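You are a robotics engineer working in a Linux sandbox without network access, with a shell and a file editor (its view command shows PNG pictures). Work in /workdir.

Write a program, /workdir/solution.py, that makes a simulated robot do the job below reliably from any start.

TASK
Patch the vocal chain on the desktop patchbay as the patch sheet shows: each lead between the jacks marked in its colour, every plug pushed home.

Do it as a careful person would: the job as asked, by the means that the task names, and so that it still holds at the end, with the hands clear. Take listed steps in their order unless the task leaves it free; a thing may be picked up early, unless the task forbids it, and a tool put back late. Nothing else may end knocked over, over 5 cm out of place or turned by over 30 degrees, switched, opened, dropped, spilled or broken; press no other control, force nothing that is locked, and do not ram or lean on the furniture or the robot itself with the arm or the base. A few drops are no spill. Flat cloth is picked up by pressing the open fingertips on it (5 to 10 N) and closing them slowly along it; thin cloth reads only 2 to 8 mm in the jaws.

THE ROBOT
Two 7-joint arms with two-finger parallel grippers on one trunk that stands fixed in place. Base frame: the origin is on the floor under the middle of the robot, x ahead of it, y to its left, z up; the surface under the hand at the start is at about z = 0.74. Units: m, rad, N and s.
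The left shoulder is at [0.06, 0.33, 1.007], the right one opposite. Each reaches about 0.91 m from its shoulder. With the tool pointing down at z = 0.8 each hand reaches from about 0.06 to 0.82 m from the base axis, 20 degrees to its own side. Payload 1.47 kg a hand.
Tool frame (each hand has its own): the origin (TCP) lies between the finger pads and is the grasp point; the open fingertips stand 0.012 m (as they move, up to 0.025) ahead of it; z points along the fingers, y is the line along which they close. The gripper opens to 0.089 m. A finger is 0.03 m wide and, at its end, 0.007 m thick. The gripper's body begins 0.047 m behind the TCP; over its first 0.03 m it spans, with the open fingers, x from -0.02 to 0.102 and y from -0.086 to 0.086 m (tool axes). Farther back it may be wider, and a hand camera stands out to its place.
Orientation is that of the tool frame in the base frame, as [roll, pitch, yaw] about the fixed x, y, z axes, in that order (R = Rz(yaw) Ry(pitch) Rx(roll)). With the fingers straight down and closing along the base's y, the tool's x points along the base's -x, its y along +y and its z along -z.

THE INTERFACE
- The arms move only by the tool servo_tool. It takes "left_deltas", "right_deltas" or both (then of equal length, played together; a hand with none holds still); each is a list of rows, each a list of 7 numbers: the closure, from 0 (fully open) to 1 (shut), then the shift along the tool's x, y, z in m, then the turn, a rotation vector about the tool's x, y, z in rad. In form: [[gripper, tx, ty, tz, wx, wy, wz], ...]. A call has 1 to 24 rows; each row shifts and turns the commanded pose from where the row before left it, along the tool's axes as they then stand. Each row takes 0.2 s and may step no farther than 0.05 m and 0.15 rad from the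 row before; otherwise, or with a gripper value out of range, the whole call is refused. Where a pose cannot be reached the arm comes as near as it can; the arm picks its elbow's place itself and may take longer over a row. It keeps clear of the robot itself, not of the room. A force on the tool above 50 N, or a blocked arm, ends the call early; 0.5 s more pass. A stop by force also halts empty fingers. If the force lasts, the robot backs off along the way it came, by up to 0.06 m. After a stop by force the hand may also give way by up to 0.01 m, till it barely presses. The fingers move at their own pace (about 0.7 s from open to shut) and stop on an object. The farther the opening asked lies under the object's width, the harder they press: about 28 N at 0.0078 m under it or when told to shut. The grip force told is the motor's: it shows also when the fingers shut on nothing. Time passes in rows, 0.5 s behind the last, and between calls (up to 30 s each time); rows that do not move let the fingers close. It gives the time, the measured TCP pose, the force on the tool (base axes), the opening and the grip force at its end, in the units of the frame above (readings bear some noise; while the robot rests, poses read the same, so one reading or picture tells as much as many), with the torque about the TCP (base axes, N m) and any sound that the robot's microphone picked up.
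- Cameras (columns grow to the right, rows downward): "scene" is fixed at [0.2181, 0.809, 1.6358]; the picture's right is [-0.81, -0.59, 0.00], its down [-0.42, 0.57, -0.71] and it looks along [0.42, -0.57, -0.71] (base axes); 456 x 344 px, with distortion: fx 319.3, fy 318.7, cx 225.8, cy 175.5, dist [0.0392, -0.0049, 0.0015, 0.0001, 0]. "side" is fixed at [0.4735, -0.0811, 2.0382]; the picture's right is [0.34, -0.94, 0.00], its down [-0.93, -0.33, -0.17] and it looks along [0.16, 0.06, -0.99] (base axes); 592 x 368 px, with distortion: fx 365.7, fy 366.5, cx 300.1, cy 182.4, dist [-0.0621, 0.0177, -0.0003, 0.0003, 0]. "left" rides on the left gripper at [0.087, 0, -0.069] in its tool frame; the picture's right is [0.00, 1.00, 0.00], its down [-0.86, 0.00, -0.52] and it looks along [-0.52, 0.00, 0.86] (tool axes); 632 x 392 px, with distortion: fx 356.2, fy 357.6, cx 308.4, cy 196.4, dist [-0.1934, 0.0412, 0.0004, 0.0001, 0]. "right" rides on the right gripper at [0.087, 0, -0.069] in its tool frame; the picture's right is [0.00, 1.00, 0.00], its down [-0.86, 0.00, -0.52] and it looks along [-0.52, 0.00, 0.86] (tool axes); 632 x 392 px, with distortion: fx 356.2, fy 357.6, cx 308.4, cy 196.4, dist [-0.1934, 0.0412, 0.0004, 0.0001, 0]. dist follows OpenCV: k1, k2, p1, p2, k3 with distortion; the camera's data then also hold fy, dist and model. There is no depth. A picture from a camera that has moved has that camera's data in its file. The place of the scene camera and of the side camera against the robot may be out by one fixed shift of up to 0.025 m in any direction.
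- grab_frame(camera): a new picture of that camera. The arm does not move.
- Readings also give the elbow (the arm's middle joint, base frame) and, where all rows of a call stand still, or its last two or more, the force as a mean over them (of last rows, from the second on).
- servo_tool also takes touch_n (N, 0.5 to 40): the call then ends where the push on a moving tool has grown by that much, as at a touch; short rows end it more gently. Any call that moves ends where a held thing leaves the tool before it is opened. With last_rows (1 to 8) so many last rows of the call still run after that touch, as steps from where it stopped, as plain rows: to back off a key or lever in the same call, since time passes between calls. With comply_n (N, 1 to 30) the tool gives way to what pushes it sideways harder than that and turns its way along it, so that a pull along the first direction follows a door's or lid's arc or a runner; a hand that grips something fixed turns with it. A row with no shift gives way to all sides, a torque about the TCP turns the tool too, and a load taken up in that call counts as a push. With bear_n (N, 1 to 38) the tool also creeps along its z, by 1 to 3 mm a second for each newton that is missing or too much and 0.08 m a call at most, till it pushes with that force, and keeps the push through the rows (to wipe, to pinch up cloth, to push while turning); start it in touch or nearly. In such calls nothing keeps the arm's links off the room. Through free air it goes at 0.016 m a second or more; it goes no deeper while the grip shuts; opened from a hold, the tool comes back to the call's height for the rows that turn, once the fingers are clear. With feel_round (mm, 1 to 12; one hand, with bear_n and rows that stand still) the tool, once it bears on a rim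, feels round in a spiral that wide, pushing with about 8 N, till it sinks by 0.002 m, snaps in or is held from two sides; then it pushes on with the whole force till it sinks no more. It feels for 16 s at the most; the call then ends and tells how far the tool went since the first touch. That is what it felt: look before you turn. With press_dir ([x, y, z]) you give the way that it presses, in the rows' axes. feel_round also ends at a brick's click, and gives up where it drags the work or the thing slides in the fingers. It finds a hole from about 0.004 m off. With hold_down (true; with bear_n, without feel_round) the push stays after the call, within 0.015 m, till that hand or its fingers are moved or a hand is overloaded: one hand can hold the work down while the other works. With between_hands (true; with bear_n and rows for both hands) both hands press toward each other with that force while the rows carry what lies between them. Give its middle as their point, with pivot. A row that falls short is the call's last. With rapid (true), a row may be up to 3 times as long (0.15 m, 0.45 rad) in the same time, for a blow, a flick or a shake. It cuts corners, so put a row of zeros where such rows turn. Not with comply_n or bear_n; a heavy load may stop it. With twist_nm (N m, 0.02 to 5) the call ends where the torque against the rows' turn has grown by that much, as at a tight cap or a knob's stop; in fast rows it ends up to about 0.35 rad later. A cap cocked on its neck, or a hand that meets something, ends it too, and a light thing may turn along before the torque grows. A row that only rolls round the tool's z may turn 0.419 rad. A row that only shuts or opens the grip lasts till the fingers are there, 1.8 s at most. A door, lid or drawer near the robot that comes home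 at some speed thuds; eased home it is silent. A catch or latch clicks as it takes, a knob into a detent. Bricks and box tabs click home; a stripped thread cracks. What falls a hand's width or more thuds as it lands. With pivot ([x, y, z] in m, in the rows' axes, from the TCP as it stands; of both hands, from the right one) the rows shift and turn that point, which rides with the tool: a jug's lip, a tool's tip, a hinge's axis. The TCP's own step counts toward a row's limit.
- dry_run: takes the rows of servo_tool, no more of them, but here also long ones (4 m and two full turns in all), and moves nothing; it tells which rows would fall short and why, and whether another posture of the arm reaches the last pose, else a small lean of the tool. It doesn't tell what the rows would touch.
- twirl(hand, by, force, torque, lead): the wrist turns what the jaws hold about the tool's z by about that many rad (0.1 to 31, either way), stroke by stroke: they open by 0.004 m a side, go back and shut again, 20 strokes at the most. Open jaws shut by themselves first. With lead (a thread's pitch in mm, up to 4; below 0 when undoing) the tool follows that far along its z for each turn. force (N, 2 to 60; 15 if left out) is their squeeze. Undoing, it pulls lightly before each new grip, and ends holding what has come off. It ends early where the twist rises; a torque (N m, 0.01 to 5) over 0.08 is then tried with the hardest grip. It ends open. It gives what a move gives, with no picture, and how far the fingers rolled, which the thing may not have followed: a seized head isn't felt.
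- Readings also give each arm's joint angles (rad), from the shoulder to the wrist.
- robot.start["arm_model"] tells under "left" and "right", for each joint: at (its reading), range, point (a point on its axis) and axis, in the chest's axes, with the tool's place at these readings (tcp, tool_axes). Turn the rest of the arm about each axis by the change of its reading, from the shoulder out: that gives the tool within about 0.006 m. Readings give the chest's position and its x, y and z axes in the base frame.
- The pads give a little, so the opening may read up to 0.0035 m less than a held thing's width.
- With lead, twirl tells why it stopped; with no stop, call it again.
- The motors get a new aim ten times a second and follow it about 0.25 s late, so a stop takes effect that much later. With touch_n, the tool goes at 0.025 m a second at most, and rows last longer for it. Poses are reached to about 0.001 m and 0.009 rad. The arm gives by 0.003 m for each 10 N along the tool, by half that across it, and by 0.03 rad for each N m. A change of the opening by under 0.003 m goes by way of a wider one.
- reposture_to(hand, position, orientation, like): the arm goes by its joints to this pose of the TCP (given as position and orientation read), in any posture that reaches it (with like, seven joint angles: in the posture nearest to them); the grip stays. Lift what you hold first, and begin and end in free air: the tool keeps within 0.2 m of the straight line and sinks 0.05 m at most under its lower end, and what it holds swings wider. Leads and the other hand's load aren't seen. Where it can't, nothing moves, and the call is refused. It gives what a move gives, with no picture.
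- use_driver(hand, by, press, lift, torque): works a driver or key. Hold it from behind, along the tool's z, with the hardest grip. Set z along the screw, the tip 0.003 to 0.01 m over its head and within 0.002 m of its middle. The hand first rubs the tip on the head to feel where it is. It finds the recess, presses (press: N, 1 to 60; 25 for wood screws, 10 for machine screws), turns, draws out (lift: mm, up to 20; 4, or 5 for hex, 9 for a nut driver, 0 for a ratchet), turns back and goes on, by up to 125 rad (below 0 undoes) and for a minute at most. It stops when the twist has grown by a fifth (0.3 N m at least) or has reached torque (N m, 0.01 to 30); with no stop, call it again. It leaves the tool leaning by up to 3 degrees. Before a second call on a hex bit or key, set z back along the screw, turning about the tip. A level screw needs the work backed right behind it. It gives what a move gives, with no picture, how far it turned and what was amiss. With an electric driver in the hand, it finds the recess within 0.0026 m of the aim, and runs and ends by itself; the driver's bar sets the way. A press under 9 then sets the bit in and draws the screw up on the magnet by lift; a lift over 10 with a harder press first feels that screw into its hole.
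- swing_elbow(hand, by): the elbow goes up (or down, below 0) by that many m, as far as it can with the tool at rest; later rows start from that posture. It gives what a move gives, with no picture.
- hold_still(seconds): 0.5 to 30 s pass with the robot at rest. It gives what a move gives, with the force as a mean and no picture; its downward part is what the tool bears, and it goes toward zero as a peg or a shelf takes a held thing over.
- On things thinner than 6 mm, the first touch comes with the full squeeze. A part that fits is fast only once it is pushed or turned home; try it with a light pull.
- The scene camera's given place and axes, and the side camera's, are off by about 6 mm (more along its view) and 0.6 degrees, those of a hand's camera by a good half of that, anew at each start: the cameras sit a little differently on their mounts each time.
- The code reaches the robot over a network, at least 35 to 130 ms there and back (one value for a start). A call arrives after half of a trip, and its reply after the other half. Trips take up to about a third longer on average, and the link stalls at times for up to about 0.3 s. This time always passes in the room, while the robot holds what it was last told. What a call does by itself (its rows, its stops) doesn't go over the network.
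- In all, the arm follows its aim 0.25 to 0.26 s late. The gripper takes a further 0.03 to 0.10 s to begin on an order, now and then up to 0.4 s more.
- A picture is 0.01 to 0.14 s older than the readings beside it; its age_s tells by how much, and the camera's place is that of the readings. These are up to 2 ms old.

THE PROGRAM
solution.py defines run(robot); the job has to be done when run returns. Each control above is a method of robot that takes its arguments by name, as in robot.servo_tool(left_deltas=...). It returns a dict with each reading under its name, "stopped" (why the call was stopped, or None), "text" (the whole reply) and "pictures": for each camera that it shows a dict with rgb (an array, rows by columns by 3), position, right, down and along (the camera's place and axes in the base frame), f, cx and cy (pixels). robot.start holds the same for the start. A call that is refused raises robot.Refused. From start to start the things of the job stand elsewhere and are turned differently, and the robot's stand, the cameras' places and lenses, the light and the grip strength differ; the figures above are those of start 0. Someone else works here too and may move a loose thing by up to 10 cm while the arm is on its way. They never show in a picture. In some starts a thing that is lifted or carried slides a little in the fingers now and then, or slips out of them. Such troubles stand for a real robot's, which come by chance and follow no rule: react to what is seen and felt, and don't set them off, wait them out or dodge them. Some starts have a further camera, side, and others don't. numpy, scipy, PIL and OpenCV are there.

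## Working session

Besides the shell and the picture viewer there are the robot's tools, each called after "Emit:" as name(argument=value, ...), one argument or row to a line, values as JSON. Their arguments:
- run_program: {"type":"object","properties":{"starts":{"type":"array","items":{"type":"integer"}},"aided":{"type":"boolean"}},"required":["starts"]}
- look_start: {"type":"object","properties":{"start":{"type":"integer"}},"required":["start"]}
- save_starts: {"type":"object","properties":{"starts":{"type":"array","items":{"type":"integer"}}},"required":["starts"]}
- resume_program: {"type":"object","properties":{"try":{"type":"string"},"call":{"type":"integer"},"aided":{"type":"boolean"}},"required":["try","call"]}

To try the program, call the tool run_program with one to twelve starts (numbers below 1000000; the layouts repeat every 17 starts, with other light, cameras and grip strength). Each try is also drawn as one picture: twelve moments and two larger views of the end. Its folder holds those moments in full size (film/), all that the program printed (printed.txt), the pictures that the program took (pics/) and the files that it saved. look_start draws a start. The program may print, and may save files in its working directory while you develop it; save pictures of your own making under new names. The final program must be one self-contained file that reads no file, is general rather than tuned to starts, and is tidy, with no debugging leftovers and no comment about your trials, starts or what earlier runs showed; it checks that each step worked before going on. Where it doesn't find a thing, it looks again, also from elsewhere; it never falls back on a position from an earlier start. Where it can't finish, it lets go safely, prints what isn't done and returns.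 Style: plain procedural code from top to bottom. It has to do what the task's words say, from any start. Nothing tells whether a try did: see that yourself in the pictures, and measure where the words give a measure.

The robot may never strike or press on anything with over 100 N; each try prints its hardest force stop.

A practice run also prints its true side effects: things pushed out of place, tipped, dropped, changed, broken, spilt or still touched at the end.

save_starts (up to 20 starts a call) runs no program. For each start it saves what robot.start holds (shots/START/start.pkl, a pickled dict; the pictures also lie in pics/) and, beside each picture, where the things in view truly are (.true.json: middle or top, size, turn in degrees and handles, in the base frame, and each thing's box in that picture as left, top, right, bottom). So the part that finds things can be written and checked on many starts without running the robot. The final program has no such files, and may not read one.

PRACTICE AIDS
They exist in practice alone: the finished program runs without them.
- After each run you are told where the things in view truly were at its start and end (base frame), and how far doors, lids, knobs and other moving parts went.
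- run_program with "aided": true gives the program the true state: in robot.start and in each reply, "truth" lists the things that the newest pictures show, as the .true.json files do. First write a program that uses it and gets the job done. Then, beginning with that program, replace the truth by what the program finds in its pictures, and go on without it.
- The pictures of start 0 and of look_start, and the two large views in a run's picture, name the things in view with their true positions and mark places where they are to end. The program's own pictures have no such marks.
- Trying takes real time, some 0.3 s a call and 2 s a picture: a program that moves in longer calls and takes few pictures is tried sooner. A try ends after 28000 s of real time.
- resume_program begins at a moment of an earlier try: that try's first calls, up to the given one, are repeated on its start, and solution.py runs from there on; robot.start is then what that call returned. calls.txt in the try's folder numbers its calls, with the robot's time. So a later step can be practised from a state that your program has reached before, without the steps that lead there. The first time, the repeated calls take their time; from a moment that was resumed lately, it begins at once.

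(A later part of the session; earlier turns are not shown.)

```bash
cd /workdir && ls && cp -r src tmp/src_v5 && cat mk.sh && wc -l src/*.py
```

```text
__pycache__
dev
mk.sh
pics
runs
shots
solution.py
src
start0
tmp
#!/bin/bash
cd /workdir; if [ "$1" = final ]; then cat src/[0-9]*.py > solution.py; else cat src/[0-9]*.py dev/tail.py $1 > solution.py; fi; python -m py_compile solution.py
  151 src/10_head.py
   97 src/20_bay.py
   50 src/30_sheet.py
  228 src/40_plug.py
  207 src/50_arm.py
  151 src/60_survey.py
  461 src/70_handle.py
 1345 total
```

```bash
cd /workdir && cat src/10_head.py src/20_bay.py src/30_sheet.py
```

```text
"""Patch the leads into the desktop patchbay as its patch sheet shows."""
from itertools import combinations, permutations, product

import cv2
import numpy as np
from scipy.optimize import least_squares
from scipy.spatial.transform import Rotation

rad = np.radians
UP = np.array([0.0, 0.0, 1.0])
HANDS = ('left', 'right')
SIDE = {'left': 1, 'right': -1}
OTHER = {'left': 'right', 'right': 'left'}

# The hand, in tool axes.
CAMERA_AT = np.array([0.087, 0.0, -0.069])
CAMERA_AXES = np.array([[0.0, -0.8562, -0.5166], [1.0, 0.0, 0.0], [0.0, -0.5166, 0.8562]])
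HEEL = np.array([-0.015, 0.0, 0.025])     # corner of the fingertips that a leaning hand rests on
FULL_OPENING, NARROW, CAGE, COLLAR = 0.089, 0.025, 0.018, 0.009
THINNEST = 0.002                          # shut fingers that read less than this hold nothing
LEAN = rad(60)
TRAVEL_HEIGHT, HANGING = 0.97, 1.2
PATIENCE = 3000                           # seconds after which no new step is begun

# The desk and the patchbay.
TABLE, DESK_EDGE = 0.74, 0.25
BAY_HALF = np.array([0.15, 0.0625])
BAY_HEIGHT = 0.054
RING = 0.009
JACKS = {(row, col): np.array([(col - 3.5) * 0.046, across])
         for row, across in (('output', 0.031), ('input', -0.031)) for col in range(1, 7)}

# The sheet draws the panel enlarged; the paper's edges are measured from the middle of that diagram.
DIAGRAM_SCALE = 1.2
PAPER_HALF, PAPER_TOP, PAPER_BOTTOM = 0.21, 0.113, -0.19
HUES = {'red': 0, 'orange': 27, 'yellow': 52, 'green': 135, 'blue': 215, 'purple': 268}

# A plug is told by the middle of its barrel and its axis, which points to the tip.
BARREL, BARREL_HALF = 0.007, 0.016
PIN, TIP = 0.0032, 0.046
HOME = 0.0163                             # height of the barrel's middle over the panel when it is pushed home
GRIP_SPOTS = (0.0, -0.04, 0.032, -0.065)  # along a plug: its barrel, its cable, its pin, its cable farther back
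USUAL_HOLD = np.array([-0.0075, 0.0, 0.0235]), np.array([0.47, 0.0, 0.883])    # a held plug, in tool axes
EDGE_BLEED = 0.7                          # pixels by which a colour's edge shows inside the true outline

S = {}                                    # all that has been read and found so far


# ---------------------------------------------------------------- geometry

def unit(v):
    return np.asarray(v, float) / np.linalg.norm(v)


def wrap(angle):
    return (angle + np.pi) % (2 * np.pi) - np.pi


def heading(angle):
    return np.array([np.cos(angle), np.sin(angle), 0.0])


def bearing(v):
    return np.arctan2(v[1], v[0])


def turn(vector):
    return Rotation.from_rotvec(vector).as_matrix()


def orient(yaw, tilt):
    """Tool axes with the camera side toward yaw; tilt swings the fingers from straight down toward yaw."""
    z = np.sin(tilt) * heading(yaw) - np.cos(tilt) * UP
    y = np.cross(heading(yaw), UP)
    return np.column_stack([np.cross(y, z), y, z])


def on_bay(place, bay=None):
    """Base coordinates of places [along, across] on the panel; a bay is [x, y, z, yaw]."""
    bay = S['bay'] if bay is None else bay
    place = np.asarray(place)
    return bay[:3] + place[..., :1] * heading(bay[3]) + place[..., 1:2] * heading(bay[3] + np.pi / 2)


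def in_bay(points):
    """Base points as [along, across, above] the middle of the panel."""
    yaw = S['bay'][3]
    return (points - S['bay'][:3]) @ np.column_stack([heading(yaw), heading(yaw + np.pi / 2), UP])


# ---------------------------------------------------------------- cameras

def as_view(hand, picture):
    u, _, vt = np.linalg.svd(np.column_stack([picture['right'], picture['down'], picture['along']]))
    axes, position = u @ vt, np.array(picture['position'], float)
    tool_axes = axes @ CAMERA_AXES.T
    rgb = np.asarray(picture['rgb'], np.float32)
    return {'hand': hand, 'rgb': rgb, 'soft': cv2.GaussianBlur(rgb, (0, 0), 0.7),
            'grey': np.log(rgb.mean(2) + 8), 'position': position, 'axes': axes,
            'tool': (position - tool_axes @ CAMERA_AT, tool_axes), 'dist': np.array(picture['dist'], float),
            'f': np.array([picture['f'], picture['fy']]), 'c': np.array([picture['cx'], picture['cy']])}


def camera_pose(view, mount=None):
    """Place and axes of the camera, corrected for how it sits on its mount."""
    mount = S['mount'][view['hand']] if mount is None else mount
    return view['position'] + view['axes'] @ mount[:3], view['axes'] @ turn(mount[3:])


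def project(view, points, mount=None):
    position, axes = camera_pose(view, mount)
    local = (points - position) @ axes
    depth = np.maximum(local[..., 2], 1e-3)
    x, y = np.clip(local[..., 0] / depth, -2, 2), np.clip(local[..., 1] / depth, -2, 2)
    k1, k2, p1, p2, k3 = view['dist']
    r2 = x * x + y * y
    gain = 1 + r2 * (k1 + r2 * (k2 + r2 * k3))
    bent = np.stack([x * gain + 2 * p1 * x * y + p2 * (r2 + 2 * x * x),
                     y * gain + 2 * p2 * x * y + p1 * (r2 + 2 * y * y)], -1)
    return bent * view['f'] + view['c']


def straighten(view, pixels):
    """Pixels as rays of unit depth in the camera's axes."""
    matrix = np.array([[view['f'][0], 0, view['c'][0]], [0, view['f'][1], view['c'][1]], [0, 0, 1]])
    flat = cv2.undistortPointsIter(np.asarray(pixels, float).reshape(-1, 1, 2), matrix, view['dist'], None, None,
                                   (cv2.TERM_CRITERIA_COUNT, 30, 0)).reshape(-1, 2)
    return np.column_stack([flat, np.ones(len(flat))])


def sample(image, pixels, outside=0.0):
    pixels = np.asarray(pixels, np.float32)
    return cv2.remap(image, pixels[..., 0], pixels[..., 1], cv2.INTER_LINEAR, borderValue=(outside,) * 3)


def in_picture(view, pixels, margin=2):
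    return np.all((pixels >= margin) & (pixels <= np.array(view['grey'].shape[::-1]) - 1 - margin), axis=-1)


def plane_grid(centre, half, step, z):
    """Level grid of points; rows run along x, columns along y."""
    x, y = np.meshgrid(np.arange(-half[0], half[0], step), np.arange(-half[1], half[1], step), indexing='ij')
    return np.stack([x + centre[0], y + centre[1], np.full_like(x, z)], -1)


def peak_offset(values, index):
    """Where between the samples each row's peak lies."""
    rows = np.arange(len(values))
    index = np.clip(index, 1, values.shape[1] - 2)
    a, b, c = values[rows, index - 1], values[rows, index], values[rows, index + 1]
    return index + np.clip(0.5 * (a - c) / np.minimum(a - 2 * b + c, -1e-9), -1, 1)


# ---------------------------------------------------------------- the patchbay

def ring_map(view, grid, step):
    """How much each place of the grid looks like a light ring on a dark panel, from 0 to 1."""
    pixels = project(view, grid)
    flat = sample(cv2.GaussianBlur(view['grey'], (0, 0), 0.7), pixels)
    reach = int(0.014 / step) + 1
    x, y = np.mgrid[-reach:reach + 1, -reach:reach + 1] * step
    radius, sector = np.hypot(x, y), np.floor(np.arctan2(y, x) / (np.pi / 4) + 0.5) % 8
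    contrast = []
    for k in range(8):
        inner = (sector == k) & (radius > 0.0045) & (radius < RING - 0.0005)
        outer = (sector == k) & (radius > RING + 0.001) & (radius < 0.0135)
        contrast.append(cv2.filter2D(flat, -1, (inner / inner.sum() - outer / outer.sum()).astype(np.float32)))
    score = np.clip(np.sort(contrast, axis=0)[1:5].mean(0) / 0.6, 0, 1)
    return (score * in_picture(view, pixels, 8)).astype(np.float32)


def search_bay(view, centre, reach):
    """Rough pose of the bay that best explains the rings in one picture, and what share of the free jacks show."""
    step = 0.0015
    grid = plane_grid(centre, (reach + 0.13, reach + 0.13), step, S['panel'])
    rings = cv2.dilate(ring_map(view, grid, step), np.ones((3, 3), np.uint8))
    rings = cv2.GaussianBlur(rings, (0, 0), 0.8)
    border = int(0.125 / step)
    inner = np.array(rings.shape) - 2 * border
    free = [place for jack, place in JACKS.items() if jack not in S['filled']]
    best = (0.0, None)
    for yaw in rad(np.arange(-150, -29, 1.0)):
        shifts = np.round(on_bay(free, np.array([0, 0, 0, yaw]))[:, :2] / step).astype(int) + border
        total = sum(rings[i:i + inner[0], j:j + inner[1]] for i, j in shifts) / len(free)
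        i, j = np.unravel_index(np.argmax(total), total.shape)
        if total[i, j] > best[0]:
            best = (total[i, j], np.r_[grid[i + border, j + border], yaw])
    return best


def ring_centre(view, guess):
    """Middle of the ring near guess, from its outer edge; None where too little of it shows."""
    angles = np.linspace(0, 2 * np.pi, 32, endpoint=False)
    spokes = np.column_stack([np.cos(angles), np.sin(angles), 0 * angles])
    bright = np.exp(view['grey'])
    centre = np.array(guess)
    for window in (0.004, 0.002, 0.0015):
        radii = np.linspace(RING - window, RING + window, 17)
        pixels = project(view, centre + spokes[:, None] * radii[:, None])
        profile = sample(bright, pixels, 1.0)
        fall = -np.gradient(profile, axis=1)
        found = np.interp(peak_offset(fall, fall.argmax(1)), np.arange(17), radii)
        seen = (profile[:, :6].max(1) > 1.35 * profile[:, -4:].mean(1)) & in_picture(view, pixels).all(1)
        use = seen
        for limit in (0.002, 0.001, 0.0006):
            if use.sum() < 14:
                return None
            shift = np.linalg.lstsq(spokes[use, :2], found[use] - RING, rcond=None)[0]
            use = seen & (np.abs(found - RING - spokes[:, :2] @ shift) < limit)
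        centre[:2] += shift
    return centre if use.sum() >= 20 else None


def ring_pixels(view, bay):
    """The panel places and the pixels of the rings that show well."""
    centres = {jack: ring_centre(view, on_bay(place, bay)) for jack, place in JACKS.items()}
    seen = [jack for jack in JACKS if centres[jack] is not None]
    if not seen:
        return np.zeros((0, 2)), np.zeros((0, 2))
    return np.array([JACKS[jack] for jack in seen]), project(view, np.array([centres[jack] for jack in seen]))


def fit_bay(view, guess):
    """Pose of the bay from the rings of one picture, with these rings; None if they do not fit."""
    bay = np.array(guess)
    for _ in range(2):
        places, pixels = ring_pixels(view, bay)
        if len(places) < 3:
            return None
        fit = least_squares(lambda p: (project(view, on_bay(places, np.insert(p, 2, bay[2]))) - pixels).ravel(),
                            np.delete(bay, 2), loss='soft_l1', x_scale=[0.001, 0.001, 0.01])
        bay = np.insert(fit.x, 2, bay[2])
    good = np.linalg.norm(fit.fun.reshape(-1, 2), axis=1) < 4
    return (bay, places[good], pixels[good]) if good.sum() >= 3 else None


def calibrate(sightings, bay):
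    """Bay pose and camera mounts that fit all sightings of the rings; returns the misfit in pixels."""
    spread = np.tile([0.003] * 3 + [0.006] * 3, 2)

    def misfit(p):
        mounts = dict(zip(HANDS, p[4:].reshape(2, 6)))
        errors = [project(view, on_bay(places, p[:4]), mounts[view['hand']]) - pixels
                  for view, places, pixels in sightings]
        return np.r_[np.concatenate(errors).ravel() / 0.4, p[4:] / spread, (p[2] - TABLE - BAY_HEIGHT) / 0.004]

    fit = least_squares(misfit, np.r_[bay, np.zeros(12)], loss='soft_l1', x_scale=0.003)
    return fit.x[:4], dict(zip(HANDS, fit.x[4:].reshape(2, 6))), 0.4 * np.sqrt(np.mean(fit.fun[:-13] ** 2))


# ---------------------------------------------------------------- the patch sheet

def dark_quads(view):
    """Corners, as rays in the camera's axes, of the dark four-sided fields in a picture."""
    value = cv2.GaussianBlur(view['rgb'], (0, 0), 0.8).max(2)
    for level in np.percentile(value, 98) * np.array([0.5, 0.4, 0.6, 0.3]):
        dark = cv2.morphologyEx((value < level).astype(np.uint8), cv2.MORPH_OPEN, np.ones((5, 5), np.uint8))
        for contour in cv2.findContours(dark, cv2.RETR_LIST, cv2.CHAIN_APPROX_NONE)[0]:
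            if 4000 < cv2.contourArea(contour) < 90000:
                outline = straighten(view, contour[:, 0])[:, :2].astype(np.float32)
                quad = cv2.approxPolyN(cv2.convexHull(outline), 4).reshape(-1, 2)
                if len(quad) == 4 and cv2.contourArea(outline) > 0.88 * cv2.contourArea(quad):
                    yield np.column_stack([quad, np.ones(4)])


def hue_and_saturation(rgb):
    hsv = cv2.cvtColor(np.asarray(rgb, np.float32).reshape(-1, 1, 3), cv2.COLOR_RGB2HSV)
    return rad(hsv[:, 0, 0]).reshape(np.shape(rgb)[:-1]), hsv[:, 0, 1].reshape(np.shape(rgb)[:-1])


def read_sheet(view):
    """The sheet's pose, the white of its paper and, for each colour, its marks and jacks; None if unreadable."""
    position, axes = camera_pose(view)
    corners = np.array([[-1, 1, 0], [1, 1, 0], [1, -1, 0], [-1, -1, 0]]) * np.r_[BAY_HALF, 0] * DIAGRAM_SCALE
    for quad in dark_quads(view):
        rays = np.array([unit(axes @ ray) for ray in quad])
        by_height = np.argsort(-rays[:, 2])
        order = sorted(by_height[:2], key=lambda i: -rays[i, 1]) + sorted(by_height[2:], key=lambda i: rays[i, 1])
        _, rotation, shift = cv2.solvePnP(corners, np.ascontiguousarray(quad[order, :2]), np.eye(3), None,
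                                          flags=cv2.SOLVEPNP_SQPNP)
        centre, frame = position + axes @ shift.ravel(), axes @ turn(rotation.ravel())

        def colour_at(place, half):
            patch = plane_grid(place, (half, half), half / 3, 0.0) + [half / 6, half / 6, 0]
            return np.median(sample(view['rgb'], project(view, centre + patch @ frame.T)), axis=(0, 1))

        edge = BAY_HALF[0] * DIAGRAM_SCALE + 0.014
        white = np.median([colour_at((x, y), 0.004) for x in (-edge, edge) for y in (-0.05, 0, 0.05)], axis=0)
        marks = {}
        for jack, place in JACKS.items():
            colour = colour_at(place * DIAGRAM_SCALE, 0.004) / np.maximum(white, 1)
            hue, saturation = hue_and_saturation(colour)
            if saturation > 0.35 and colour.max() > 0.3:
                name = min(HUES, key=lambda n: abs(wrap(hue - rad(HUES[n]))))
                marks.setdefault(name, {})[jack] = colour
        if marks and all(sorted(row for row, _ in jacks) == ['input', 'output'] for jacks in marks.values()):
            return {'centre': centre, 'frame': frame, 'white': white / white.mean(), 'marks': marks}
    return None
```

```bash
cd /workdir && cat src/40_plug.py src/50_arm.py
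```

```text
# ---------------------------------------------------------------- plugs in pictures

def colour_images(view, name):
    """Where a picture shows a lead's colour (0 or 1), and how strongly."""
    if name not in view:
        rgb = view['rgb'] / S['white'][view['hand']]
        colour = S['colours'][name]
        hue, saturation = hue_and_saturation(view['soft'] / S['white'][view['hand']])
        own_hue, own_saturation = hue_and_saturation(colour)
        mask = (np.abs(wrap(hue - own_hue)) < rad(22)) & (saturation > own_saturation - 0.27) & (rgb.max(2) > 12)
        strength = rgb @ unit(colour - colour.mean())
        view[name] = mask.astype(np.float32), cv2.GaussianBlur(strength.astype(np.float32), (0, 0), 0.6)
    return view[name]


def plug_likeness(view, name, centres, axes):
    """How well the colour fills barrel and cone, and spares flanks and pin, for each of many plug poses."""
    parts = [(1.0, np.linspace(-0.014, 0.014, 8), [-0.0055, -0.002, 0.002, 0.0055]),
             (0.4, [-0.019, -0.022, -0.025, -0.028], [-0.001, 0.001]),
             (-0.5, np.linspace(-0.014, 0.014, 4), [-0.0092, 0.0092]),
             (-0.4, [-0.022, -0.026], [-0.0065, 0.0065]),
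             (-0.6, [0.022, 0.026, 0.032, 0.04], [-0.003, 0.0, 0.003])]
    weight, along, across = np.array([(w / len(s) / len(t), a, b) for w, s, t in parts for a in s for b in t]).T
    sideways = np.cross(axes, centres - camera_pose(view)[0])
    sideways /= np.linalg.norm(sideways, axis=1, keepdims=True) + 1e-9
    points = centres[:, None] + along[:, None] * axes[:, None] + across[:, None] * sideways[:, None]
    return sample(colour_images(view, name)[0], project(view, points)) @ weight / 1.4


def plug_points(view, centre, axis, spots):
    """Base coordinates of spots that are given as [along the plug, sideways, toward the camera]."""
    sideways = unit(np.cross(axis, centre - camera_pose(view)[0]))
    return centre + spots @ np.array([axis, sideways, np.cross(axis, sideways)])


def body_outline(slope):
    """Spots on the outline of barrel and cone, each with its outward direction [tipward, sideways].

    The slope is the cosine between the plug's axis and the line of sight."""
    spots = [(s, k * BARREL, 0, 0, k) for s in np.linspace(-0.013, 0.013, 9) for k in (-1, 1)]
    spots += [(s, k * r, 0, 0, k) for s, r in ((-0.021, 0.0039), (-0.024, 0.0034)) for k in (-1, 1)]
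    front = (0.001, 0.0025, 0.004, 0.005) if slope > -0.1 else (0.0042, 0.0052)
    for end, offsets in ((1, front), (-1, (0.005, 0.0056))):
        for offset in offsets:
            rise = np.sqrt(0.0066 ** 2 - offset ** 2)
            spots += [(end * BARREL_HALF, k * offset, end * np.sign(slope) * rise, end, k * offset / rise * abs(slope))
                      for k in (-1, 1)]
    return np.array(spots)


def pin_outline(slope):
    spots = [(s, k * PIN, 0, 0, k) for s in (0.03, 0.035, 0.04) for k in (-1, 1)]
    for a in rad([-30, -15, 0, 15, 30]):
        spots.append((TIP - PIN + PIN * np.cos(a) * np.sqrt(1 - slope ** 2), PIN * np.sin(a), PIN * np.cos(a) * slope,
                      np.cos(a), np.sin(a)))
    return np.array(spots)


def contrast(change):
    """Size of a change in log colour, in which a change of tint counts double."""
    tint = change - change.mean(-1, keepdims=True)
    return np.sqrt(change.mean(-1) ** 2 + 4 * np.sum(tint ** 2, axis=-1))


def outline_edges(view, name, centre, axis, window, pin):
    """The edges next to the outline of a plug's body or pin: spots, edge pixels, normals, and how many were sought."""
    ray = unit(centre + pin * TIP * axis - camera_pose(view)[0])
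    spots = (pin_outline if pin else body_outline)(axis @ ray)
    points = plug_points(view, centre, axis, spots[:, :3])
    steps = spots[:, 3:] @ np.array([unit(axis - ray * (axis @ ray)), unit(np.cross(axis, ray))])
    pixels = project(view, points)
    normals = project(view, points + 0.001 * steps / np.linalg.norm(steps, axis=1, keepdims=True)) - pixels
    reach = np.clip(1000 * window * np.linalg.norm(normals, axis=1).mean(), 2.5, 20)
    normals /= np.linalg.norm(normals, axis=1, keepdims=True) + 1e-9
    offsets = np.linspace(-reach, reach, 2 * int(2 * reach) + 1)
    probes = pixels[:, None] + offsets[:, None] * normals[:, None]
    mask, strength = colour_images(view, name)
    if pin:
        edge = 60 * contrast(np.gradient(np.log(sample(view['soft'], probes) + 8), offsets, axis=1))
        allowed = (offsets > -0.5 * reach) | (spots[:, 3:4] > 0)
    else:
        edge = -np.gradient(sample(strength, probes), offsets, axis=1)
        allowed = sample(mask, probes - 2.0 * normals[:, None]) > 0.5
    index = np.argmax(edge * allowed * np.exp(-0.5 * (offsets / reach) ** 2), axis=1)
    height = (edge * allowed)[np.arange(len(index)), index]
    good = (height > max(0.8, 0.15 * np.percentile(height, 75))) & (index > 0) & (index < len(offsets) - 1)
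    good &= in_picture(view, probes).all(1)
    shift = np.interp(peak_offset(edge, index), np.arange(len(offsets)), offsets) + (0 if pin else EDGE_BLEED)
    return spots[good, :3], (pixels + shift[:, None] * normals)[good], normals[good], len(spots)


def fit_plug(view, name, centre, axis, prior, with_pin):
    """Plug pose that fits the edges in a picture and the prior, with the share of edges that agree."""
    agree = 0.0
    for stage, window in enumerate((0.004, 0.003, 0.003, 0.002, 0.0015, 0.001)):
        parts = (False, True) if with_pin and stage > 1 else (False,)
        spots, pixels, normals, sought = zip(*[outline_edges(view, name, centre, axis, window, pin) for pin in parts])
        spots, pixels, normals = np.vstack(spots), np.vstack(pixels), np.vstack(normals)
        if len(spots) < 10:
            return centre, axis, 0.0
        across = np.linalg.svd(axis[None])[2][1:]

        def misfit(p):
            c, a = centre + p[:3], unit(axis + p[3:5] @ across)
            errors = np.sum((project(view, plug_points(view, c, a, spots)) - pixels) * normals, axis=1) - p[5]
            return np.r_[errors / 0.5, p[5] / 0.15, prior(c, a)]

        fit = least_squares(misfit, np.zeros(6), loss='soft_l1', x_scale=[0.001] * 3 + [0.03] * 2 + [1], ftol=1e-4)
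        centre, axis = centre + fit.x[:3], unit(axis + fit.x[3:5] @ across)
        agree = np.sum(np.abs(fit.fun[:len(spots)]) < 2.5) / sum(sought)
    return centre, axis, agree


def lowest_point(centre, axis):
    rim = centre[2] - BARREL_HALF * abs(axis[2]) - BARREL * np.hypot(axis[0], axis[1])
    return min(rim, centre[2] + (TIP - PIN) * axis[2] - PIN)


def on_sheet(view, pixels):
    """Whether pixels show the patch sheet, whose colour swatches look like plugs."""
    position, axes = camera_pose(view)
    sheet = S['sheet']
    start, rays = (position - sheet['centre']) @ sheet['frame'], straighten(view, pixels) @ axes.T @ sheet['frame']
    hit = start - rays * (start[2] / np.minimum(rays[:, 2:], -1e-6))
    return (np.abs(hit[:, 0]) < PAPER_HALF) & (hit[:, 1] > PAPER_BOTTOM + 0.005) & (hit[:, 1] < PAPER_TOP)


def spot_plugs(view, name):
    """The loose plugs of one colour in a picture, best first, as (centre, axis, likeness)."""
    position, axes = camera_pose(view)
    depth = cv2.distanceTransform(cv2.medianBlur(colour_images(view, name)[0].astype(np.uint8), 3), cv2.DIST_L2, 5)
    rows, cols = np.nonzero((depth >= 2.5) & (depth >= cv2.dilate(depth, np.ones((5, 5), np.uint8))))
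    if not len(rows):
        return []
    pixels = np.column_stack([cols, rows])
    rays = straighten(view, pixels) @ axes.T
    rays[:, 2] = np.minimum(rays[:, 2], -1e-3)
    low, high = (position + rays * ((z + BARREL - position[2]) / rays[:, 2:]) for z in (TABLE + 0.002, S['panel']))
    over_bay = np.all(np.abs(in_bay(high)[:, :2]) < BAY_HALF + 0.005, axis=1)
    points = np.where(over_bay[:, None], high, low)
    radius = depth[rows, cols] * ((points - position) @ axes[:, 2]) / view['f'][0]
    likely = (radius > 0.0045) & (radius < 0.017) & ~on_sheet(view, pixels) & (np.linalg.norm(points - position, axis=1) < 0.8)
    yaws, pitches, shifts, sides = (m.ravel() for m in np.meshgrid(rad(np.arange(0, 360, 6)), rad([0, 30, 55]),
                                                                   np.linspace(-0.012, 0.012, 9), [-1, 0, 1]))
    trial_axes = np.column_stack([np.cos(yaws) * np.cos(pitches), np.sin(yaws) * np.cos(pitches), -np.sin(pitches)])
    found, tried = [], []
    for i in sorted(np.flatnonzero(likely), key=lambda i: abs(radius[i] - BARREL))[:60]:
        if any(np.linalg.norm(points[i] - other) < 0.008 for other in tried):
            continue
        tried.append(points[i])
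        lift = np.maximum(0, (TIP - PIN) * np.sin(pitches) + PIN - BARREL)
        centres = points[i] + (lift / rays[i, 2])[:, None] * rays[i] + shifts[:, None] * trial_axes
        # A blob that is too wide for one barrel may be two that lie side by side.
        centres += max(0, radius[i] - BARREL) * sides[:, None] * np.cross(UP, trial_axes)
        score = plug_likeness(view, name, centres, trial_axes) - 0.08 * pitches
        best = np.argmax(score)
        if score[best] > 0.55:
            found.append((centres[best], trial_axes[best], score[best]))
    found.sort(key=lambda plug: -plug[2])
    return [plug for k, plug in enumerate(found)
            if all(np.linalg.norm(project(view, plug[0]) - project(view, other[0]))
                   > 0.013 * view['f'][0] / np.linalg.norm(plug[0] - position) for other in found[:k])]


def plug_between_fingers(view, name):
    """Centre and axis, in tool axes, of a plug that lies on the table in the jaws; None if it does not show there."""
    origin, frame = view['tool']
    x, z, angle = (m.ravel() for m in np.meshgrid(np.arange(-0.03, 0.031, 0.002), np.arange(-0.006, 0.043, 0.003),
                                                  rad(np.arange(-30, 121, 10))))
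    centres = origin + np.column_stack([x, 0 * x, z]) @ frame.T
    axes = np.column_stack([np.sin(angle), 0 * x, np.cos(angle)]) @ frame.T
    score = plug_likeness(view, name, centres, axes) - 10 * np.abs(centres[:, 2] - BARREL - TABLE) - 0.2 * np.abs(axes[:, 2])

    def prior(centre, axis):
        return [(centre - origin) @ frame[:, 1] / 0.002, axis @ frame[:, 1] / 0.1,
                (lowest_point(centre, axis) - TABLE) / 0.0003, axis[2] / 0.15]

    centre, axis, agree = fit_plug(view, name, centres[np.argmax(score)], axes[np.argmax(score)], prior, True)
    if agree < 0.55 or plug_likeness(view, name, centre[None], axis[None])[0] < 0.55:
        return None
    return (centre - origin) @ frame, axis @ frame


def plug_after_sliding(view, name, held, with_pin):
    """The pose in the jaws of a plug that points down, sought round the pose it had; None if it does not show."""
    origin, frame = view['tool']
    along, across, swing = (m.reshape(-1, 1) for m in np.meshgrid(
        np.linspace(-0.008, 0.008, 41), np.linspace(-0.003, 0.003, 5), rad(np.linspace(-20, 20, 81))))
    front = unit(np.cross([0, 1, 0], held[1]))
    centres, axes = held[0] + along * held[1] + across * front, np.cos(swing) * held[1] + np.sin(swing) * front
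    fronts, side = np.cos(swing) * front - np.sin(swing) * held[1], np.cross(held[1], front)
    shades, fan = np.log(view['soft'] + 8), rad(np.linspace(-1, 1, 9))[:, None]

    def pixels(points):
        return project(view, origin + points @ frame.T)

    def step_over_rim(image, at, full):
        rim = pixels((centres + at * axes)[:, None] + BARREL * (np.sin(45 * fan) * side + np.cos(45 * fan) * fronts[:, None]))
        return np.tanh((sample(image, rim + [0, 1.2]) - sample(image, rim - [0, 1.2])) / full).mean(1)

    # The barrel's rear rim catches the light, its colour ends at the front rim, and the pin is of one shade.
    scores = [step_over_rim(shades.mean(2), -0.0155, 0.9),
              step_over_rim(colour_images(view, name)[1] / (view['soft'].mean(2) + 8), 0.0151, 0.4)]
    if with_pin:
        ball = (centres + (TIP - PIN) * axes)[:, None]
        own = sample(shades, pixels(ball - np.linspace(0, 0.008, 5)[:, None] * axes[:, None])).mean(1, keepdims=True)
        radius = np.linalg.norm(pixels(ball + PIN * side) - pixels(ball), axis=2, keepdims=True)
        arc = np.hstack([np.sin(45 * fan), -np.cos(45 * fan)])
        inside, outside = (np.tanh(contrast(sample(shades, pixels(ball) + (radius + k) * arc) - own) / 0.3).mean(1)
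                           for k in (-1.6, 1.0))
        scores.append(1.5 * (outside - inside))
    best = np.argmax(np.sum(scores, axis=0) - np.sum(np.hstack([along / 0.015, across / 0.005, swing / 0.7]) ** 2, axis=1))
    if min(score[best] for score in scores) < 0.15:
        return None
    moved = np.linalg.norm(centres[best] - held[0] + (TIP if with_pin else 0.01) * (axes[best] - held[1]))
    return (centres[best], axes[best]) if moved > 0.002 else held


def plug_in_jack(view, name, jack):
    """How much a picture looks like a plug in this jack, and how far that stands proud (None if it is unclear)."""
    place = on_bay(JACKS[jack]) + HOME * UP
    centres = place + np.linspace(-0.002, 0.024, 14)[:, None] * UP
    likeness = plug_likeness(view, name, centres, np.tile(-UP, (len(centres), 1)))
    centre, _, agree = fit_plug(view, name, centres[np.argmax(likeness)], -UP,
                                lambda c, a: [*(c - place)[:2] / 0.0005, *a[:2] / 0.02], False)
    return likeness.max(), centre[2] - place[2] if likeness.max() > 0.6 and agree > 0.5 else None


# ---------------------------------------------------------------- the arms

def call(control, **arguments):
    """Use one of the robot's controls; returns why it was stopped, or None."""
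    S['reading'] = getattr(S['robot'], control)(**arguments)
    return S['reading']['stopped']


def pose(hand):
    reading = S['reading']
    return np.array(reading[hand + '_position']), Rotation.from_euler('xyz', reading[hand + '_orientation']).as_matrix()


def jaw_width(hand):
    return S['reading'][hand + '_grip_width']


def azimuth(hand, position):
    return np.arctan2(position[1] - 0.33 * SIDE[hand], position[0] - 0.06)


def unwound(hand, position, yaw):
    """The yaw as the wrist can have it: it cannot turn the camera past its own shoulder."""
    return azimuth(hand, position) + wrap(yaw - azimuth(hand, position))


def yaw_and_tilt(hand):
    position, axes = pose(hand)
    yaw = np.arctan2(axes[0, 1], -axes[1, 1])
    near = azimuth(hand, position) + SIDE[hand] * S['reading'][hand + '_joint angles'][6]
    return near + wrap(yaw - near), np.arctan2(axes[:, 2] @ heading(yaw), -axes[2, 2])


def arm_at(hand, joints):
    """Tool place and axes at these joint angles, with a point on each joint's axis and these axes."""
    model = S['model'][hand]
    frame, origin, points, axes = np.eye(3), S['chest'], [], []
    for axis, point, change in zip(model['axis'], np.array(model['point']), joints - np.array(model['at'])):
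        points.append(origin + frame @ point)
        axes.append(frame @ unit(axis))
        frame = frame @ turn(unit(axis) * change)
        origin = points[-1] - frame @ point
    return origin + frame @ model['tcp'], frame @ np.array(model['tool_axes']).T, np.array(points), np.array(axes)


def posture(hand, position, yaw, tilt):
    """Joint angles, with the elbow up, that reach a pose with some room to spare; None if there are none."""
    low, high = np.array(S['model'][hand]['range']).T + [[0.12], [-0.12]]
    facing = azimuth(hand, position)
    joints = np.array([-SIDE[hand] * facing, -0.4, 0, 1.8, 0, 1.4, SIDE[hand] * wrap(yaw - facing)])
    for step in range(40):
        place, frame, points, axes = arm_at(hand, joints)
        error = np.r_[position - place, 0.3 * Rotation.from_matrix(orient(yaw, tilt) @ frame.T).as_rotvec()]
        if step > 8 and np.linalg.norm(error) < 0.0005:
            return joints
        jacobian = np.vstack([np.cross(axes, place - points).T, 0.3 * axes.T])
        inverse = jacobian.T @ np.linalg.inv(jacobian @ jacobian.T + 3e-4 * np.eye(6))
        change = inverse @ error - (0.3 * joints[2] * (np.eye(7) - inverse @ jacobian)[2] if step < 15 else 0)
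        joints = np.clip(joints + change * min(1, 0.4 / np.abs(change).max()), low, high)
    return None


def wrist_turn(hand, position, yaw):
    return abs(wrap(yaw - azimuth(hand, position)))


def reachable(hand, position, yaw, tilt):
    farther = position + 0.02 * heading(azimuth(hand, position))
    return wrist_turn(hand, position, yaw) < rad(165) and posture(hand, farther, yaw, tilt) is not None


def clearance(position, yaw, tilt, own_jack=None):
    """Gap between the hand at this pose and the patchbay, the plugs in its other jacks and the sheet."""
    jaw, axes = NARROW / 2, orient(yaw, tilt)
    pairs = [(0.009, jaw + 0.003, 0.019, 0.006), (-0.009, jaw + 0.003, 0.019, 0.006), (0.007, jaw + 0.006, 0.003, 0.009),
             (-0.007, jaw + 0.006, 0.003, 0.009), (0, jaw + 0.012, -0.022, 0.016), (0, jaw + 0.036, -0.05, 0.016),
             (0, 0.025, -0.072, 0.03), (0, 0.018, -0.125, 0.038)]
    balls = np.array([(x, k * y, z, r) for x, y, z, r in pairs for k in (-1, 1)] + [
        (0, 0, -0.18, 0.045), (0, 0, -0.25, 0.06), (-0.047, 0, -0.103, 0.024), (0.091, 0, -0.085, 0.022)])
    points = position + balls[:, :3] @ axes.T
    local = in_bay(points)
    gaps = [np.linalg.norm(np.maximum(np.c_[np.abs(local[:, :2]) - BAY_HALF, local[:, 2]], 0), axis=1)]
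    for jack in S['filled'].keys() - {own_jack}:
        gaps.append(np.linalg.norm(np.c_[local[:, :2] - JACKS[jack], np.maximum(local[:, 2] - 0.05, 0)], axis=1) - BARREL)
    if 'sheet' in S:
        x, y, z = ((points - S['sheet']['centre']) @ S['sheet']['frame']).T
        gaps.append(np.linalg.norm(np.maximum([np.abs(x) - PAPER_HALF, y - PAPER_TOP, z], 0), axis=0))
    return np.min(np.min(gaps, axis=0) - balls[:, 3])


def follow(hand, path, **options):
    """Servo the tool through a list of (position, axes); returns why it was stopped, or None."""
    closure = 1 - S['opening'][hand] / FULL_OPENING
    while path:
        (position, axes), rows = pose(hand), []
        while path and len(rows) < 24:
            shift, spin = path[0][0] - position, Rotation.from_matrix(axes.T @ path[0][1]).as_rotvec()
            share = 1 / max(1, np.linalg.norm(shift) / 0.049, np.linalg.norm(spin) / 0.148)
            rows.append([float(v) for v in (closure, *(axes.T @ shift * share), *(spin * share))])
            position, axes = position + shift * share, axes @ turn(spin * share)
            if share == 1:
                path = path[1:]
        stopped = call('servo_tool', **{hand + '_deltas': rows}, **options)
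        if stopped:
            return stopped
    return None


def line(start, end, step):
    """Even steps between two poses that are given as (position, yaw, tilt)."""
    (p0, yaw0, tilt0), (p1, yaw1, tilt1) = start, end
    count = int(max(np.linalg.norm(p1 - p0) / step, np.hypot(yaw1 - yaw0, tilt1 - tilt0) / 0.12)) + 1
    return [(p0 + (p1 - p0) * k, orient(yaw0 + (yaw1 - yaw0) * k, tilt0 + (tilt1 - tilt0) * k))
            for k in np.arange(1, count + 1) / count]


def glide(hand, *poses, step=0.04):
    """Move through poses (position, yaw, tilt) in free air, and make sure of the arrival."""
    last, path = (pose(hand)[0], *yaw_and_tilt(hand)), []
    for position, yaw, tilt in poses:
        path += line(last, (position, unwound(hand, position, yaw), tilt), step)
        last = (position, unwound(hand, position, yaw), tilt)
    stopped = follow(hand, path)
    if not stopped and np.linalg.norm(pose(hand)[0] - last[0]) > 0.005:
        stopped = follow(hand, line((pose(hand)[0], *yaw_and_tilt(hand)), last, step))
    if stopped:
        raise RuntimeError(f'the {hand} hand was stopped: {stopped}')
    if np.linalg.norm(pose(hand)[0] - last[0]) > 0.02:
        raise RuntimeError(f'the {hand} hand fell short of its aim')


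def settle(hand, position, yaw, tilt):
    """Move to a near pose, to within a fraction of a millimetre if the arm can."""
    for _ in range(3):
        glide(hand, (position, yaw, tilt), step=0.02)
        if np.linalg.norm(pose(hand)[0] - position) < 0.0007:
            break


def feel(hand, position, axes, force, step=0.002):
    """Move straight to a position until the push has grown by this force; returns whether it did."""
    start = pose(hand)[0]
    count = int(np.linalg.norm(position - start) / step) + 1
    stopped = follow(hand, [(start + (position - start) * (k + 1) / count, axes) for k in range(count)], touch_n=force)
    return stopped is not None


def bear(hand, force):
    """Press straight down with shut fingers, giving way sideways."""
    call('servo_tool', **{hand + '_deltas': [[1, 0, 0, 0, 0, 0, 0]] * 8}, bear_n=force, comply_n=2,
         press_dir=(-UP @ pose(hand)[1]).tolist())


def set_jaws(hand, opening):
    S['opening'][hand] = opening
    call('servo_tool', **{hand + '_deltas': [[1 - opening / FULL_OPENING, 0, 0, 0, 0, 0, 0]]})


def rise(hand, height):
    position, _ = pose(hand)
    if position[2] < height - 0.01:
        follow(hand, line((position, *yaw_and_tilt(hand)), (np.r_[position[:2], height], *yaw_and_tilt(hand)), 0.04))


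def travel(hand, position, yaw, tilt):
    """Take an empty hand above everything to a pose, and its arm into the usual posture."""
    high = np.r_[position[:2], max(position[2], TRAVEL_HEIGHT)]
    rise(hand, TRAVEL_HEIGHT)
    joints = posture(hand, high, yaw, tilt)
    try:
        if joints is not None and np.abs(joints - S['reading'][hand + '_joint angles']).max() > 0.9:
            angles = Rotation.from_matrix(orient(yaw, tilt)).as_euler('xyz')
            call('reposture_to', hand=hand, position=high.tolist(), orientation=angles.tolist(), like=joints.tolist())
    except S['robot'].Refused:
        pass
    glide(hand, (high, yaw, tilt), (position, yaw, tilt))


def park(hand):
    position = np.array([0.42, 0.55 * SIDE[hand], 1.08])
    if np.linalg.norm(pose(hand)[0] - position) > 0.03:
        travel(hand, position, rad(-30) * SIDE[hand], 0.0)


def picture(hand):
    return as_view(hand, S['robot'].grab_frame(camera=hand)['pictures'][hand])


def viewpoint(target, yaw, tilt, distance):
    """The tool's pose at which the camera looks at a target from this distance."""
    return target - orient(yaw, tilt) @ (CAMERA_AT + distance * CAMERA_AXES[:, 2]), yaw, tilt


def look(hand, target, yaw, tilt, distance):
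    """A picture of the target, taken at rest and with the fingers wide; None if the arm cannot get there."""
    goal = viewpoint(np.asarray(target, float), yaw, tilt, distance)
    if not reachable(hand, *goal):
        return None
    if SIDE[hand] * goal[0][1] < 0.35:
        park(OTHER[hand])
    rise(hand, TRAVEL_HEIGHT)
    S['opening'][hand] = FULL_OPENING
    travel(hand, *goal)
    call('hold_still', seconds=0.5)
    return picture(hand)
```

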